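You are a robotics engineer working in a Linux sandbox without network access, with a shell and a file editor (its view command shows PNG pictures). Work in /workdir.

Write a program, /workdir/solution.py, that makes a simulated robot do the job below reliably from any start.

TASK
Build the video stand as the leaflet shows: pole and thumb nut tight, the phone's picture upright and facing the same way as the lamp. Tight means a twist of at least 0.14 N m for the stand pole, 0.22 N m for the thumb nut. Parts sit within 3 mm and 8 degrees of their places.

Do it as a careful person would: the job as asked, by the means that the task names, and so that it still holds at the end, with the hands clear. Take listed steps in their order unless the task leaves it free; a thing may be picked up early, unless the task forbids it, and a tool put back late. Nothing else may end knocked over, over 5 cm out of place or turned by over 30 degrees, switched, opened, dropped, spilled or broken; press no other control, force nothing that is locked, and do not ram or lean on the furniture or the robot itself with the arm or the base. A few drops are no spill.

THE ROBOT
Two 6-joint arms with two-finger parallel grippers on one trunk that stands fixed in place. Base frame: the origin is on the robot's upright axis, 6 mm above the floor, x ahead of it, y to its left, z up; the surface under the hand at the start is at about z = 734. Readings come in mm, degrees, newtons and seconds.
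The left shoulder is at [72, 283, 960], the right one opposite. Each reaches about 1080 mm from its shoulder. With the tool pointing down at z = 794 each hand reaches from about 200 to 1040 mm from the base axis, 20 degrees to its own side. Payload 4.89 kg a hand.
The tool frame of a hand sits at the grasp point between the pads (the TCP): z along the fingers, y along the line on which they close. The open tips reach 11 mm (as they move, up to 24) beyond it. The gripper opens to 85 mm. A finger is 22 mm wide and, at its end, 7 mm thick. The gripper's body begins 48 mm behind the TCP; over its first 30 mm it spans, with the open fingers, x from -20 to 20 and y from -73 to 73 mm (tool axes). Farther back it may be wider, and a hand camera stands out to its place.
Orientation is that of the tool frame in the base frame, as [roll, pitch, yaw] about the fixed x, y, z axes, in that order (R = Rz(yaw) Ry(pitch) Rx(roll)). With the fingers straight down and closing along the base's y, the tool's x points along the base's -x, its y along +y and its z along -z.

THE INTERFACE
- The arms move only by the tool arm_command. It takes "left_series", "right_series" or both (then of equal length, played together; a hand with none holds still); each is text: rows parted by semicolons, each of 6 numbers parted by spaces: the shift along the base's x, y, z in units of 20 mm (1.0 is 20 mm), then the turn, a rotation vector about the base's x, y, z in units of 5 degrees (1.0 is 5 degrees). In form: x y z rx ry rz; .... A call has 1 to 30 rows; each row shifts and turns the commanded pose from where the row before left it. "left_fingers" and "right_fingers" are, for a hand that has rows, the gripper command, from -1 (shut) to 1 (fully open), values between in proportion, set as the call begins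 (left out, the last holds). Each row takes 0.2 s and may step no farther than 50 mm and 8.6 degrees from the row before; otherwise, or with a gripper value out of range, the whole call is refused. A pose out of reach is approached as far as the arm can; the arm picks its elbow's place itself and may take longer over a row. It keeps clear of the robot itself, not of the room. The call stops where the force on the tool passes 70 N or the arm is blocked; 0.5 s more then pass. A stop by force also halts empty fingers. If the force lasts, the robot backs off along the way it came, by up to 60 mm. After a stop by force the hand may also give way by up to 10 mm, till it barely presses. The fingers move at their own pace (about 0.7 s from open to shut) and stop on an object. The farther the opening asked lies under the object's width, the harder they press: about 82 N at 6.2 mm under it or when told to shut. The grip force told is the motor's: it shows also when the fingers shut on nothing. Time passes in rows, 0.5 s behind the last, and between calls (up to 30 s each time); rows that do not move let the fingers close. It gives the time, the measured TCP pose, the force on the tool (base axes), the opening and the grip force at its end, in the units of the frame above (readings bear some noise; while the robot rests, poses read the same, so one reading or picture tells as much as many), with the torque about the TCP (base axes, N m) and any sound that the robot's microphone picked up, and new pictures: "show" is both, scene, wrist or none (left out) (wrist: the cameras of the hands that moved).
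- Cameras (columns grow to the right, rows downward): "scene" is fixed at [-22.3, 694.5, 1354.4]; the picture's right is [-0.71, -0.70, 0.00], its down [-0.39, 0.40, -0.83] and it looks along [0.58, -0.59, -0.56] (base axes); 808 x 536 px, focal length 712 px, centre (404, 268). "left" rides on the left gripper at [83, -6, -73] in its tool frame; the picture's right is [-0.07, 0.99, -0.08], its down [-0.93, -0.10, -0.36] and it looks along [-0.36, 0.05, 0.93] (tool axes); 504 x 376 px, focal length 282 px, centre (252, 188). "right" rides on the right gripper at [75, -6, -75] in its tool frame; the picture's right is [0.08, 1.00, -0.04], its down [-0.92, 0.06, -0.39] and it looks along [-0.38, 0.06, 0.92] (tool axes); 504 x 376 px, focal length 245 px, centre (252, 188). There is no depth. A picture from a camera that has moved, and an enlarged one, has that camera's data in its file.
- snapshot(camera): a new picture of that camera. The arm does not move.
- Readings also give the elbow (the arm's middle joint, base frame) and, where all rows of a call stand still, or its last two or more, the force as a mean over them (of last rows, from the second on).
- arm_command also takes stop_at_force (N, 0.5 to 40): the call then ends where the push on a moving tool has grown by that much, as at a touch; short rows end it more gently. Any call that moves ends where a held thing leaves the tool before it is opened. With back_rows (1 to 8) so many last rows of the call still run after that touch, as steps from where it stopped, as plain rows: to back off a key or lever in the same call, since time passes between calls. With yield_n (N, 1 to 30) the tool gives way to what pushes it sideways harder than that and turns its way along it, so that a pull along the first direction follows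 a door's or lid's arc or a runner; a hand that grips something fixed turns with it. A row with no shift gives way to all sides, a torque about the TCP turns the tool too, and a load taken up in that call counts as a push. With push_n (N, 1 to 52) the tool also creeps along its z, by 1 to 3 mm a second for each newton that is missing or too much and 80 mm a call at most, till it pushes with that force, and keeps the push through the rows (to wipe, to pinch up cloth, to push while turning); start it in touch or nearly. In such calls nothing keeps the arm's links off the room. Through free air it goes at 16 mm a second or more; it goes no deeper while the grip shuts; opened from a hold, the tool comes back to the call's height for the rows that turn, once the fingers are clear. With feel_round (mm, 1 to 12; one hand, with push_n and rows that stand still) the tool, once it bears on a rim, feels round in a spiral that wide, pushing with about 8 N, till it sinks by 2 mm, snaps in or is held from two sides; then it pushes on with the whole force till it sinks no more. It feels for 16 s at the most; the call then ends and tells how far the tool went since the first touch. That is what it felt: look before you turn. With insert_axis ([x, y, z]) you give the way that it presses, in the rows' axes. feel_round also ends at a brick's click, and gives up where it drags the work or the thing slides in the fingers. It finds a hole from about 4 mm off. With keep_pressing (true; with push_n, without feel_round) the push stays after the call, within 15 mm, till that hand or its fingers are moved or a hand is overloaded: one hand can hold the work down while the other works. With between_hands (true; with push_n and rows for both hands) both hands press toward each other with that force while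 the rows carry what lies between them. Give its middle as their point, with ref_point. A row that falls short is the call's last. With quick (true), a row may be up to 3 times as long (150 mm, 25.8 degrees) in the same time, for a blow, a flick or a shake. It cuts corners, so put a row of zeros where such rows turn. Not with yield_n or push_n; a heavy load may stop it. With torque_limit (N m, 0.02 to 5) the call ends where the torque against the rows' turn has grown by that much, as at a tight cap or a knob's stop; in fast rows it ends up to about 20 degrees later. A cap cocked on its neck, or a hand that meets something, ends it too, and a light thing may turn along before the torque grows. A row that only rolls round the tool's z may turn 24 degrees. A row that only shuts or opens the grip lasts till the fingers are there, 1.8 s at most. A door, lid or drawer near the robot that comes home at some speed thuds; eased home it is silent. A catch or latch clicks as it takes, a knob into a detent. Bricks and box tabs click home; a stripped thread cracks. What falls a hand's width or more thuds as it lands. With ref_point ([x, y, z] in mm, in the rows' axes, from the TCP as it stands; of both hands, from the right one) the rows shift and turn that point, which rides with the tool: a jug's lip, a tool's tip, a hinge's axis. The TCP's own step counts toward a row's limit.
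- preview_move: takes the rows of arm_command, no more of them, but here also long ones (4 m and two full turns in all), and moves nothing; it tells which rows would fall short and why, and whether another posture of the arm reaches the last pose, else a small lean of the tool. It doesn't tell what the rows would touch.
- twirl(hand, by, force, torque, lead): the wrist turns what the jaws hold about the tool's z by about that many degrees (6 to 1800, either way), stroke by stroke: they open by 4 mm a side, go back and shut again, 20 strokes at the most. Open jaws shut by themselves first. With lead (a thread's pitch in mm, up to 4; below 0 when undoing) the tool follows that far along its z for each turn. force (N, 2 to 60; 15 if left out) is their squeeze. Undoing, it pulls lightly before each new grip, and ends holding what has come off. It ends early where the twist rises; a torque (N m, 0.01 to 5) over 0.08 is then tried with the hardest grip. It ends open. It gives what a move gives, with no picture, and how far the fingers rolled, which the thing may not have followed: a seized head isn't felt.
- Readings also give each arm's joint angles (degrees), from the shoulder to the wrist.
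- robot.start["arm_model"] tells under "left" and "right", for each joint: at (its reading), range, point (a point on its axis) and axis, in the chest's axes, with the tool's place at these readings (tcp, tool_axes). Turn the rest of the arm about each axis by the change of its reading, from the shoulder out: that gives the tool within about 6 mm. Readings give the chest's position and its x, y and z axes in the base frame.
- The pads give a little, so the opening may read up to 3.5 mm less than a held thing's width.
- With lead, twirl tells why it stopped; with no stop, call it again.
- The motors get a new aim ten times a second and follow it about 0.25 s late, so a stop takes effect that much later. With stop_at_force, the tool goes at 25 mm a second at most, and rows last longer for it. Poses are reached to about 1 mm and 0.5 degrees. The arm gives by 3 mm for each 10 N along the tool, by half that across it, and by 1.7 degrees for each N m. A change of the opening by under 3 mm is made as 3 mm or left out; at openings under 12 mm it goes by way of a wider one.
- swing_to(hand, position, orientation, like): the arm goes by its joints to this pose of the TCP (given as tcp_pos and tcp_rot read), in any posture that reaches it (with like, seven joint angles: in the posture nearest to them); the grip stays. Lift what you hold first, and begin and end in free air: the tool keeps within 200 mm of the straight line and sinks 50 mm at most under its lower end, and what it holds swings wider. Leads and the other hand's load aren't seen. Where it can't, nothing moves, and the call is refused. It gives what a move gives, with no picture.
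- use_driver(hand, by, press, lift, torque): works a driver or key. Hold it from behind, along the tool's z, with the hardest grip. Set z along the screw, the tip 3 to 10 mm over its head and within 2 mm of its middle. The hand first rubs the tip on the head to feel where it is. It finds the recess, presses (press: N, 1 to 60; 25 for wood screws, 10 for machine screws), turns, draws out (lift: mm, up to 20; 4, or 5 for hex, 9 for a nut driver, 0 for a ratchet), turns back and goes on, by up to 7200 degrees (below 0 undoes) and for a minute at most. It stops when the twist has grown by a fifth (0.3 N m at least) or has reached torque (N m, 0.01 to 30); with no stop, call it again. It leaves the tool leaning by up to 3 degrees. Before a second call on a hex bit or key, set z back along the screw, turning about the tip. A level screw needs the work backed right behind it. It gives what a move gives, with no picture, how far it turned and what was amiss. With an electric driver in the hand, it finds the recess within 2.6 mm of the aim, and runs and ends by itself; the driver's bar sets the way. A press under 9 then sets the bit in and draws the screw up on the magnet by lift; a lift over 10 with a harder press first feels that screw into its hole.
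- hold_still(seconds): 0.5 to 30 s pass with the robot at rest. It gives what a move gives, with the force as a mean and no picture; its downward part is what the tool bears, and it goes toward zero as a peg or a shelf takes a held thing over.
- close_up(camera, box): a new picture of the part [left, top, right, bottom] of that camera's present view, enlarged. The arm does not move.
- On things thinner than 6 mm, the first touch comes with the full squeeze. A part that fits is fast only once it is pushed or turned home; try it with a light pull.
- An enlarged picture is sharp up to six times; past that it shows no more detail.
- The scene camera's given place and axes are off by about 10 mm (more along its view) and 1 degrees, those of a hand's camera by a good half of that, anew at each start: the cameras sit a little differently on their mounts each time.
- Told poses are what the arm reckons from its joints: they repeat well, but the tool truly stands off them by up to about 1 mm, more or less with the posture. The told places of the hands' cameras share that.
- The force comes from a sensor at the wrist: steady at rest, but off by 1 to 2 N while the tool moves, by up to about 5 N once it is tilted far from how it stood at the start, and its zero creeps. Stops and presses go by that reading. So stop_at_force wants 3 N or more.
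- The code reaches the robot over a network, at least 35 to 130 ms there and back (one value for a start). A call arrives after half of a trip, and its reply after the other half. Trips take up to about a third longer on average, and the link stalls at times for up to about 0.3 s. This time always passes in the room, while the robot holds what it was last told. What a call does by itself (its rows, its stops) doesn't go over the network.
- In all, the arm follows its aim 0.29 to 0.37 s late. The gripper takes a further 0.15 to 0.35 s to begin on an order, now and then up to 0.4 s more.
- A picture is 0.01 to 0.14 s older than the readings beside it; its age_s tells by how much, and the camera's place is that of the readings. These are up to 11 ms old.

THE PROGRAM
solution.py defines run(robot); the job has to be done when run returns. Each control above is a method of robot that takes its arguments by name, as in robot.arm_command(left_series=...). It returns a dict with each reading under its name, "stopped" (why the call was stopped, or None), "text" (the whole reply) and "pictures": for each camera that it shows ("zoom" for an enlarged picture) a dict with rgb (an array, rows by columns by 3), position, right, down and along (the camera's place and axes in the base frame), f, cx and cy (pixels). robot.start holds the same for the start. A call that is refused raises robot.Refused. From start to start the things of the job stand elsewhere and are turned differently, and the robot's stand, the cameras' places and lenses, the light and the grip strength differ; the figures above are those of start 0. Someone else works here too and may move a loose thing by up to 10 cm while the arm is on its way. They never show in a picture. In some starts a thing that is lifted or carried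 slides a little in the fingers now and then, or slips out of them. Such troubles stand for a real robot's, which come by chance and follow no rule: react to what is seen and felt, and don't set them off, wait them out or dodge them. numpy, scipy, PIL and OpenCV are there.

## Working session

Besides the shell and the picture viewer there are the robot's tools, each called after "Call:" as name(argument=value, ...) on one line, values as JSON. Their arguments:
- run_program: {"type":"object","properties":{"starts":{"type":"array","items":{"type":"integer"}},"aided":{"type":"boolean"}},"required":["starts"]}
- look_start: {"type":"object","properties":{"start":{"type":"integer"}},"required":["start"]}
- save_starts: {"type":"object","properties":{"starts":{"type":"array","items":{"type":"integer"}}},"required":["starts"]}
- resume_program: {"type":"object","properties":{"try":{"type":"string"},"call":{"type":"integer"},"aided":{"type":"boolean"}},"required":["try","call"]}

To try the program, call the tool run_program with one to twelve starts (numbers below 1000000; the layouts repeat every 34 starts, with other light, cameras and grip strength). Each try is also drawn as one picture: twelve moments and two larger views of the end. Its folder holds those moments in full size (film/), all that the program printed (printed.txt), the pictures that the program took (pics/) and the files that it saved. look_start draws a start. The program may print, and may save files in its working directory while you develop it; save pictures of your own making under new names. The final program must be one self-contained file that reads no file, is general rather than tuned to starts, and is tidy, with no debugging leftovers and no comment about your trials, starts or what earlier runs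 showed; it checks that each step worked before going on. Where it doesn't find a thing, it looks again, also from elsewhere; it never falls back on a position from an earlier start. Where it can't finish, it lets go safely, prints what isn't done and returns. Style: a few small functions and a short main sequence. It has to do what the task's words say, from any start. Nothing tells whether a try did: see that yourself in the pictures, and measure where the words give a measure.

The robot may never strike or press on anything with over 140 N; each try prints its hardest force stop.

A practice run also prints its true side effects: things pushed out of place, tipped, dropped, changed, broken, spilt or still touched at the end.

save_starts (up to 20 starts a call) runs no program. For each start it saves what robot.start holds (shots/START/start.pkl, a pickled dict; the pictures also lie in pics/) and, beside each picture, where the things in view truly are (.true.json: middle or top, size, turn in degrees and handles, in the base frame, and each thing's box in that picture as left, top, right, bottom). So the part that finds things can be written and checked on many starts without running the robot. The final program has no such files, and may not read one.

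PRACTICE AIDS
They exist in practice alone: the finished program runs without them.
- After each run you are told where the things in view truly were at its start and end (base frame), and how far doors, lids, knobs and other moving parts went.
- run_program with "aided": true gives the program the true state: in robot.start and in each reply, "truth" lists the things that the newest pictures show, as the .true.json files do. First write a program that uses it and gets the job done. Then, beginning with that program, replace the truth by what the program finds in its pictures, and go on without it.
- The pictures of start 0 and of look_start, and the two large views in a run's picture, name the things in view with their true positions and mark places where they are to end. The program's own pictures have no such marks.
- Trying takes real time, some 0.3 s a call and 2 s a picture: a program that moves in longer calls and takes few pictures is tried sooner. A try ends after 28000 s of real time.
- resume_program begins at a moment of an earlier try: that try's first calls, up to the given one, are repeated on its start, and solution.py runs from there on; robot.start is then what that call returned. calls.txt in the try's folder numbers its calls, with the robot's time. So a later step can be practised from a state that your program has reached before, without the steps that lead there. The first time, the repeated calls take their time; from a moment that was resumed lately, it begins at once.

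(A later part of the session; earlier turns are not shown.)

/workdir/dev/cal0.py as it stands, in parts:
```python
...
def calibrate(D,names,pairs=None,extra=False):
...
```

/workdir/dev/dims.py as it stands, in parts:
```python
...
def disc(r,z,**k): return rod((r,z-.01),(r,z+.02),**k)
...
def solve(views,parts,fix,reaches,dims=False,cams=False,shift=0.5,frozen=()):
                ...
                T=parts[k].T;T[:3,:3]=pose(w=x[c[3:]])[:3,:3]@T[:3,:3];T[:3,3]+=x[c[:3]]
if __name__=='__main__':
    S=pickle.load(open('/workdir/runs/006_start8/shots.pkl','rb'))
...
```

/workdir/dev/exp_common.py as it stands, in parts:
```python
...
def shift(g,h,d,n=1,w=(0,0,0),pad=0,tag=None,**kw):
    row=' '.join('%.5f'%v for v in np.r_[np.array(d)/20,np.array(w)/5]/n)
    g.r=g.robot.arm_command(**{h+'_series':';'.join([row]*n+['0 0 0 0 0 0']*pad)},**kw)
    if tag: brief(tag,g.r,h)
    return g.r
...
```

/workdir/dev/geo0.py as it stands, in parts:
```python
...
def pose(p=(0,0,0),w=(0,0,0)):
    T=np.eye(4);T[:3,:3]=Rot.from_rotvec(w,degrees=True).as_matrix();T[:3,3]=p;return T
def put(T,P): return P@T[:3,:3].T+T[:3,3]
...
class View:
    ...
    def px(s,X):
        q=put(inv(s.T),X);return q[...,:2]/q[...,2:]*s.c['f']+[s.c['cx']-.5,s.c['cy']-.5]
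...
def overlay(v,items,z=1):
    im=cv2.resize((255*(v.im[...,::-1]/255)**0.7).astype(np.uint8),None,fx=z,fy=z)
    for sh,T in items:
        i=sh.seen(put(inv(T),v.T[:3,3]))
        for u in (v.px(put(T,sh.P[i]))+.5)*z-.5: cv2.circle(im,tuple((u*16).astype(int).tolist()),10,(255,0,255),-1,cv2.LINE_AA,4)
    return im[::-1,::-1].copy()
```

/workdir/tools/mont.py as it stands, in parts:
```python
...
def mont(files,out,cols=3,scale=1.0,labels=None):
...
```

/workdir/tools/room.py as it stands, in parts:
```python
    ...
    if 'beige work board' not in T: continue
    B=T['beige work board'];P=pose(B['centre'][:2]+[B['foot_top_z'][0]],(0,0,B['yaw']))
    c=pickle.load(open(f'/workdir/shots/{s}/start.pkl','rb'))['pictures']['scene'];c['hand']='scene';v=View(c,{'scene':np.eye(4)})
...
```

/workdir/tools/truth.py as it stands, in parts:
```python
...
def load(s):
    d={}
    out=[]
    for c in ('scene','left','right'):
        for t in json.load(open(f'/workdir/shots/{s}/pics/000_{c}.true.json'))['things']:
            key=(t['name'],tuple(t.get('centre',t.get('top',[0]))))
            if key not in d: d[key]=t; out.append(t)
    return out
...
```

View /workdir/view/a.png

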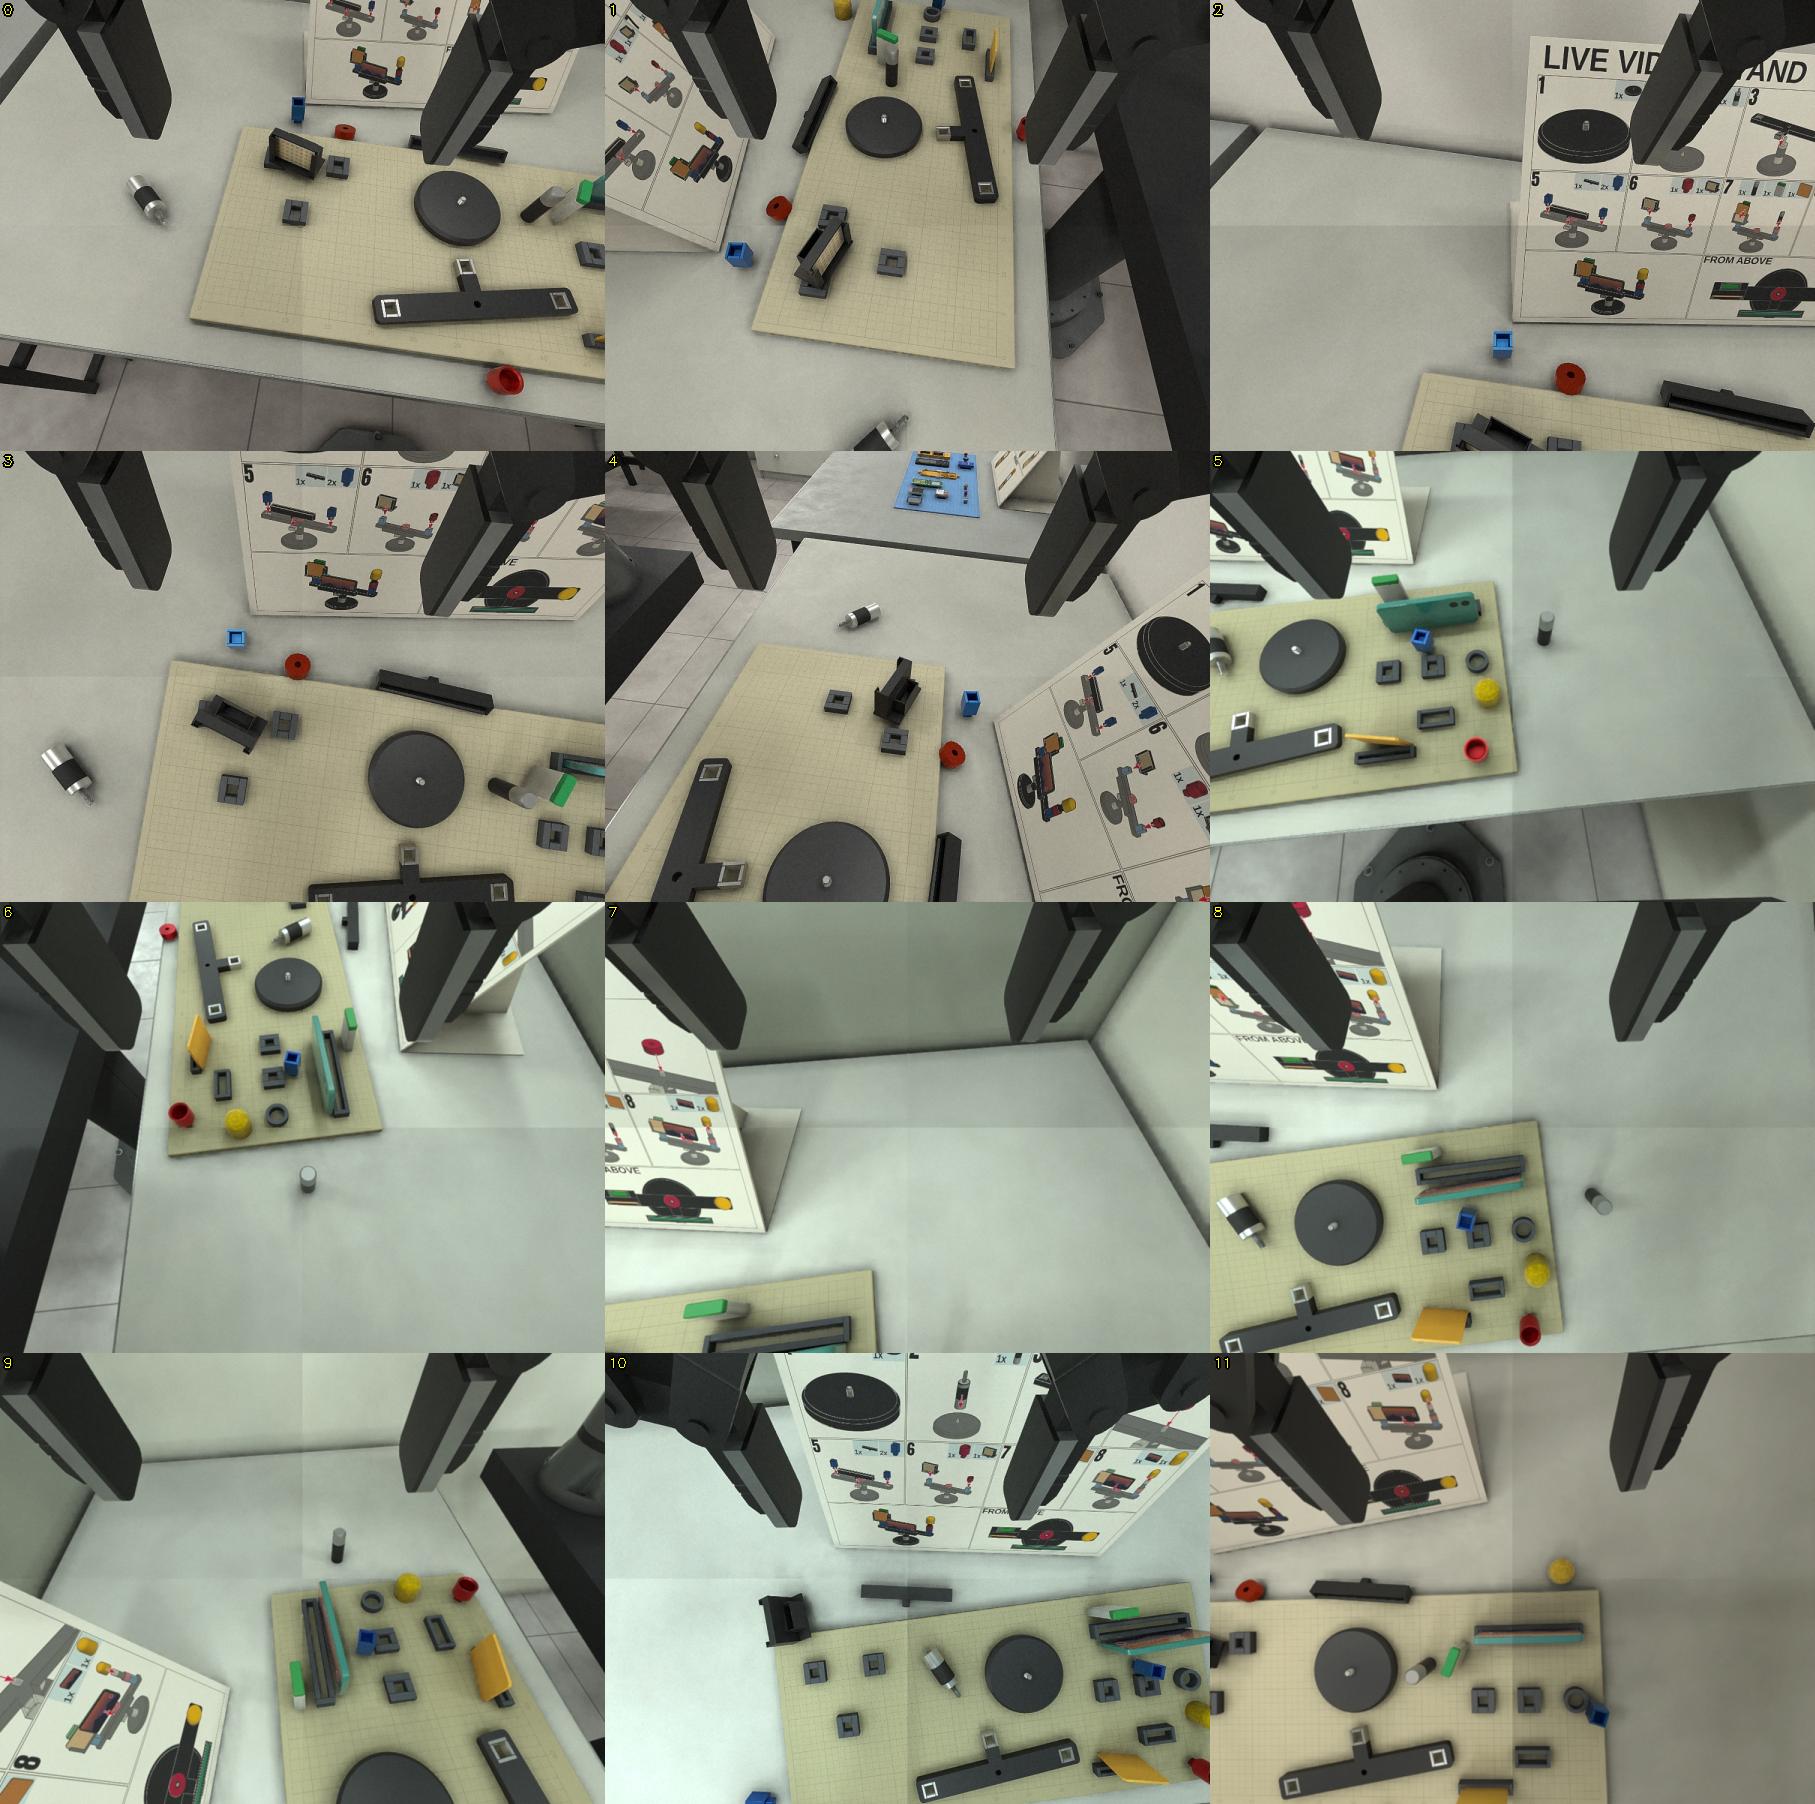

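```bash
cd /workdir/dev; cat > board.py <<'E'
from dims import *
from cal0 import calibrate
S=pickle.load(open('/workdir/runs/009_start16/survey.pkl','rb'))
for c in S['shots']: c['tag']='wide'
x=calibrate(S['shots'],['left','right']);fix={h:pose(v[:3],v[3:6]) for h,v in x.items()};print(x)
B=[t for t in S['truth'] if 'board' in t['name']][0];k=B['size'][0]/660;P=pose(B['centre'][:2]+[B['foot_top_z'][0]],(0,0,B['yaw']))
V=[View(c,fix) for c in S['shots']]
def rect(v,T,x0,x1,y0,y1,s,z,st=20):
    a,b=np.meshgrid(np.arange(x0,x1,s),np.arange(y1,y0,-s));u=v.px(put(T,np.stack([a,b,0*a+z],-1)*k)).astype(np.float32)
    im=cv2.remap(v.im,u[...,0],u[...,1],1)[...,::-1].astype(np.uint8).copy()
    for x in range(x0,x1,st):
        cv2.putText(im,str(x),(int((x-x0)/s)-8,im.shape[0]-3),0,.3,(255,0,0))
        for y in range(y0,y1,st): cv2.circle(im,(int((x-x0)/s),int((y1-y)/s)),1,(0,0,255),-1);cv2.putText(im,str(y),(0,int((y1-y)/s)+3),0,.3,(255,0,0))
    return im
if __name__=='__main__':
    L=[t for t in S['truth'] if 'leaflet' in t['name']][0];TL=pose(L['centre'],(0,0,L['yaw']))@pose((0,-96.5,-131.5),(62,0,0))
    a,b=rect(V[3],P,-340,0,-160,160,.55,26),rect(V[8],P,0,340,-160,160,.55,26);k=1
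    mont([a,b,rect(V[3],TL,-240,240,-20,320,.75,0)],'/workdir/view/a.png',3)
E
python3 board.py
```

```text
1981 median 0.6511948730654 0.5643614336193842
{'left': array([-4.004,  0.374,  0.29 , -0.47 ,  0.265, -0.345, -0.   , -0.   ]), 'right': array([-3.723,  0.869,  8.883, -0.569, -0.284, -0.085,  0.   ,  0.   ])}
```

View /workdir/view/a.png

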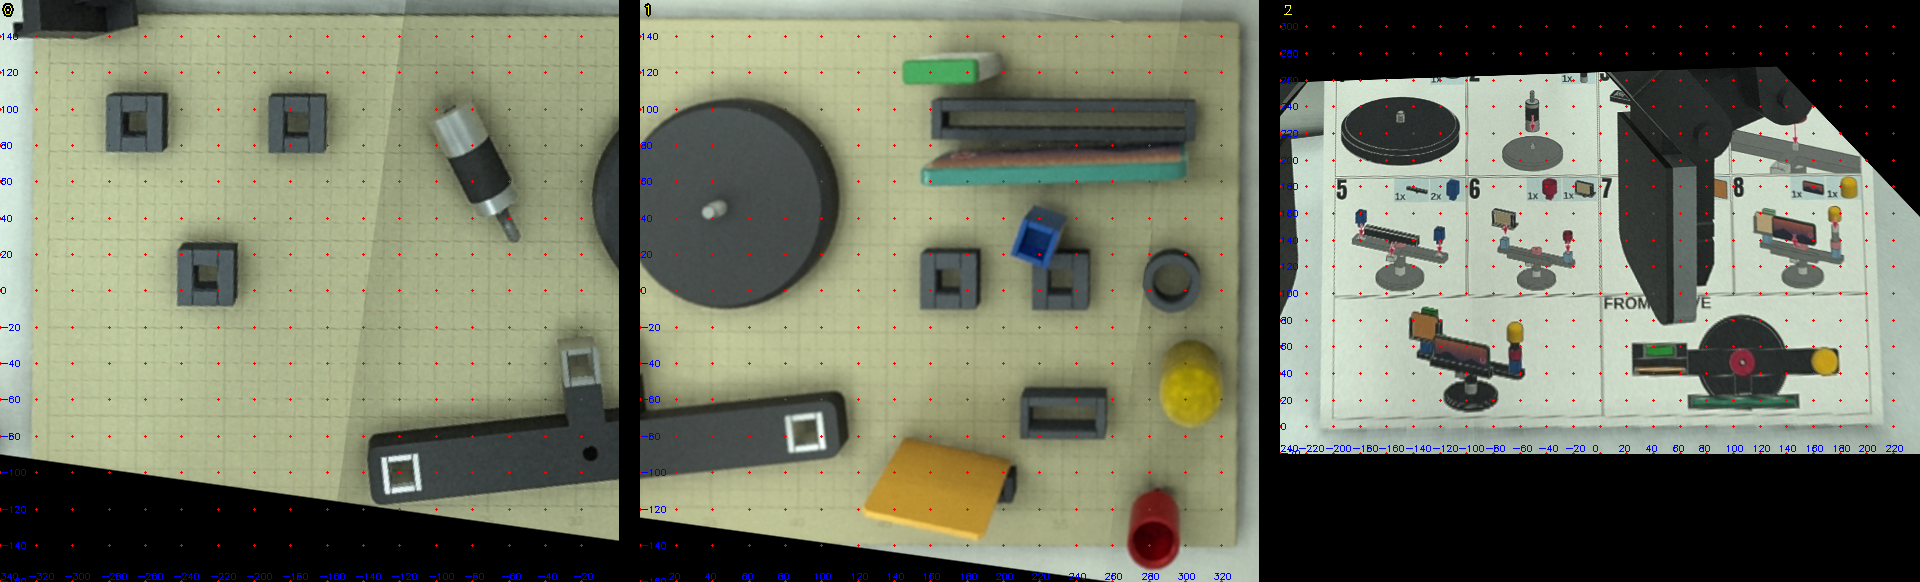

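```bash
cd /workdir/dev; cat > board2.py <<'E'
from board import *
F=[(-264,92,16,16,23),(-176,92,16,16,23),(-226,6,16,16,23),(171,5,16,16,23),(232,5,16,16,23),(233,-69,23.5,12,24),(233,93,72,10.5,26),(168,-110,37,8,24),(293,5,16,16,24)]
D=dict(L=330,W=150,H=12,hole=6.5)
for i,f in enumerate(F): D.update({f'{n}{i}':float(v) for n,v in zip('xyabh',f)})
def build(d):
    d=vars(d);o=[box(d['L'],d['W'],(0,d['H']))]
    for i in range(9):
        x,y,a,b,h=[d[f'{n}{i}'] for n in 'xyabh']
        o.append(box((x-a,x+a),(y-b,y+b),(d['H'],h)) if i<8 else rod((a,d['H']),(a,h),x=x,y=y))
        if i<5: a=d['hole'];o.append(top((x-a,x+a),(y-a,y+a),h))
    return o
M['board']=(D,build)
M['leaf']=(dict(w=210,h=297,x=105,y=49,r=33,rr=9,x0=24,x1=177,b=9),lambda d:[box(d.w,(0,d.h),(-1,0)),disc(d.r,0,x=d.x,y=d.y),disc(d.rr,0.01,x=d.x,y=d.y),top((d.x0,d.x1),(d.y-d.b,d.y+d.b),0)])
L=[t for t in S['truth'] if 'leaflet' in t['name']][0];TL=pose(L['centre'],(0,0,L['yaw']))@pose((0,-96.5,-131.5),(62,0,0))
views=[View(dict(c,tag=t),fix) for c in S['shots'] for t in ('board','leaf')]
parts={'board':NS(kind='board',k=k,T=P.copy()),'leaf':NS(kind='leaf',k=1,T=TL.copy())}
solve(views,parts,fix,[8,6,5,4],shift=.3)
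solve(views,parts,fix,[4,4,3,3,3,3],dims=True,cams=True,shift=.3,frozen=[('board','L'),('board','W'),('board','H'),('leaf','w'),('leaf','h')])
for n,p in parts.items(): print(n,{k:round(float(v),1) for k,v in M[n][0].items()})
print(inv(P)@parts['board'].T,inv(TL)@parts['leaf'].T,parts['leaf'].T)
for h in fix: print(h,fix[h][:3,3],Rot.from_matrix(fix[h][:3,:3]).as_rotvec(degrees=True),np.array([v.shift[:2] for v in views if v.c['hand']==h]).std(0))
mont([overlay(views[i],[(p.shape,p.T) for p in parts.values()]) for i in (6,18)],'/workdir/view/a.png',2,.9)
E
python3 board2.py
```

```text
1981 median 0.6511948730654 0.5643614336193842
{'left': array([-4.004,  0.374,  0.29 , -0.47 ,  0.265, -0.345, -0.   , -0.   ]), 'right': array([-3.723,  0.869,  8.883, -0.569, -0.284, -0.085,  0.   ,  0.   ])}
board {'L': 330.0, 'W': 150.0, 'H': 12.0, 'hole': 7.3, 'x0': -268.5, 'y0': 90.4, 'a0': 15.5, 'b0': 15.5, 'h0': 23.7, 'x1': -178.3, 'y1': 90.4, 'a1': 15.5, 'b1': 15.6, 'h1': 23.6, 'x2': -228.3, 'y2': 5.2, 'a2': 15.6, 'b2': 15.5, 'h2': 23.7, 'x3': 168.3, 'y3': 5.1, 'a3': 15.6, 'b3': 15.5, 'h3': 23.4, 'x4': 230.5, 'y4': 5.1, 'a4': 15.5, 'b4': 15.5, 'h4': 23.4, 'x5': 232.4, 'y5': -70.1, 'a5': 23.5, 'b5': 11.6, 'h5': 24.2, 'x6': 232.5, 'y6': 94.2, 'a6': 72.8, 'b6': 11.9, 'h6': 26.4, 'x7': 168.2, 'y7': -110.1, 'a7': 36.6, 'b7': 7.0, 'h7': 24.3, 'x8': 292.6, 'y8': 5.1, 'a8': 16.0, 'b8': 16.0, 'h8': 24.2}
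leaf {'w': 210.0, 'h': 297.0, 'x': 105.5, 'y': 45.4, 'r': 34.2, 'rr': 9.7, 'x0': 22.9, 'x1': 178.2, 'b': 9.4}
[[ 1.     0.004 -0.001 -0.093]
 [-0.004  1.     0.001 -0.387]
 [ 0.001 -0.001  1.    -0.917]
 [ 0.     0.     0.     1.   ]] [[ 1.    -0.004  0.004  1.082]
 [ 0.004  0.999  0.034  3.574]
 [-0.004 -0.034  0.999  1.787]
 [ 0.     0.     0.     1.   ]] [[ -0.064   0.498  -0.865 657.759]
 [ -0.998  -0.031   0.056 101.645]
 [  0.002   0.867   0.499 751.494]
 [  0.      0.      0.      1.   ]]
left [-4.337  0.336 -0.336] [-0.468  0.326 -0.385] [0.165 0.44 ]
right [-4.255  3.143  8.947] [-0.288 -0.179 -0.148] [0.248 0.281]
```

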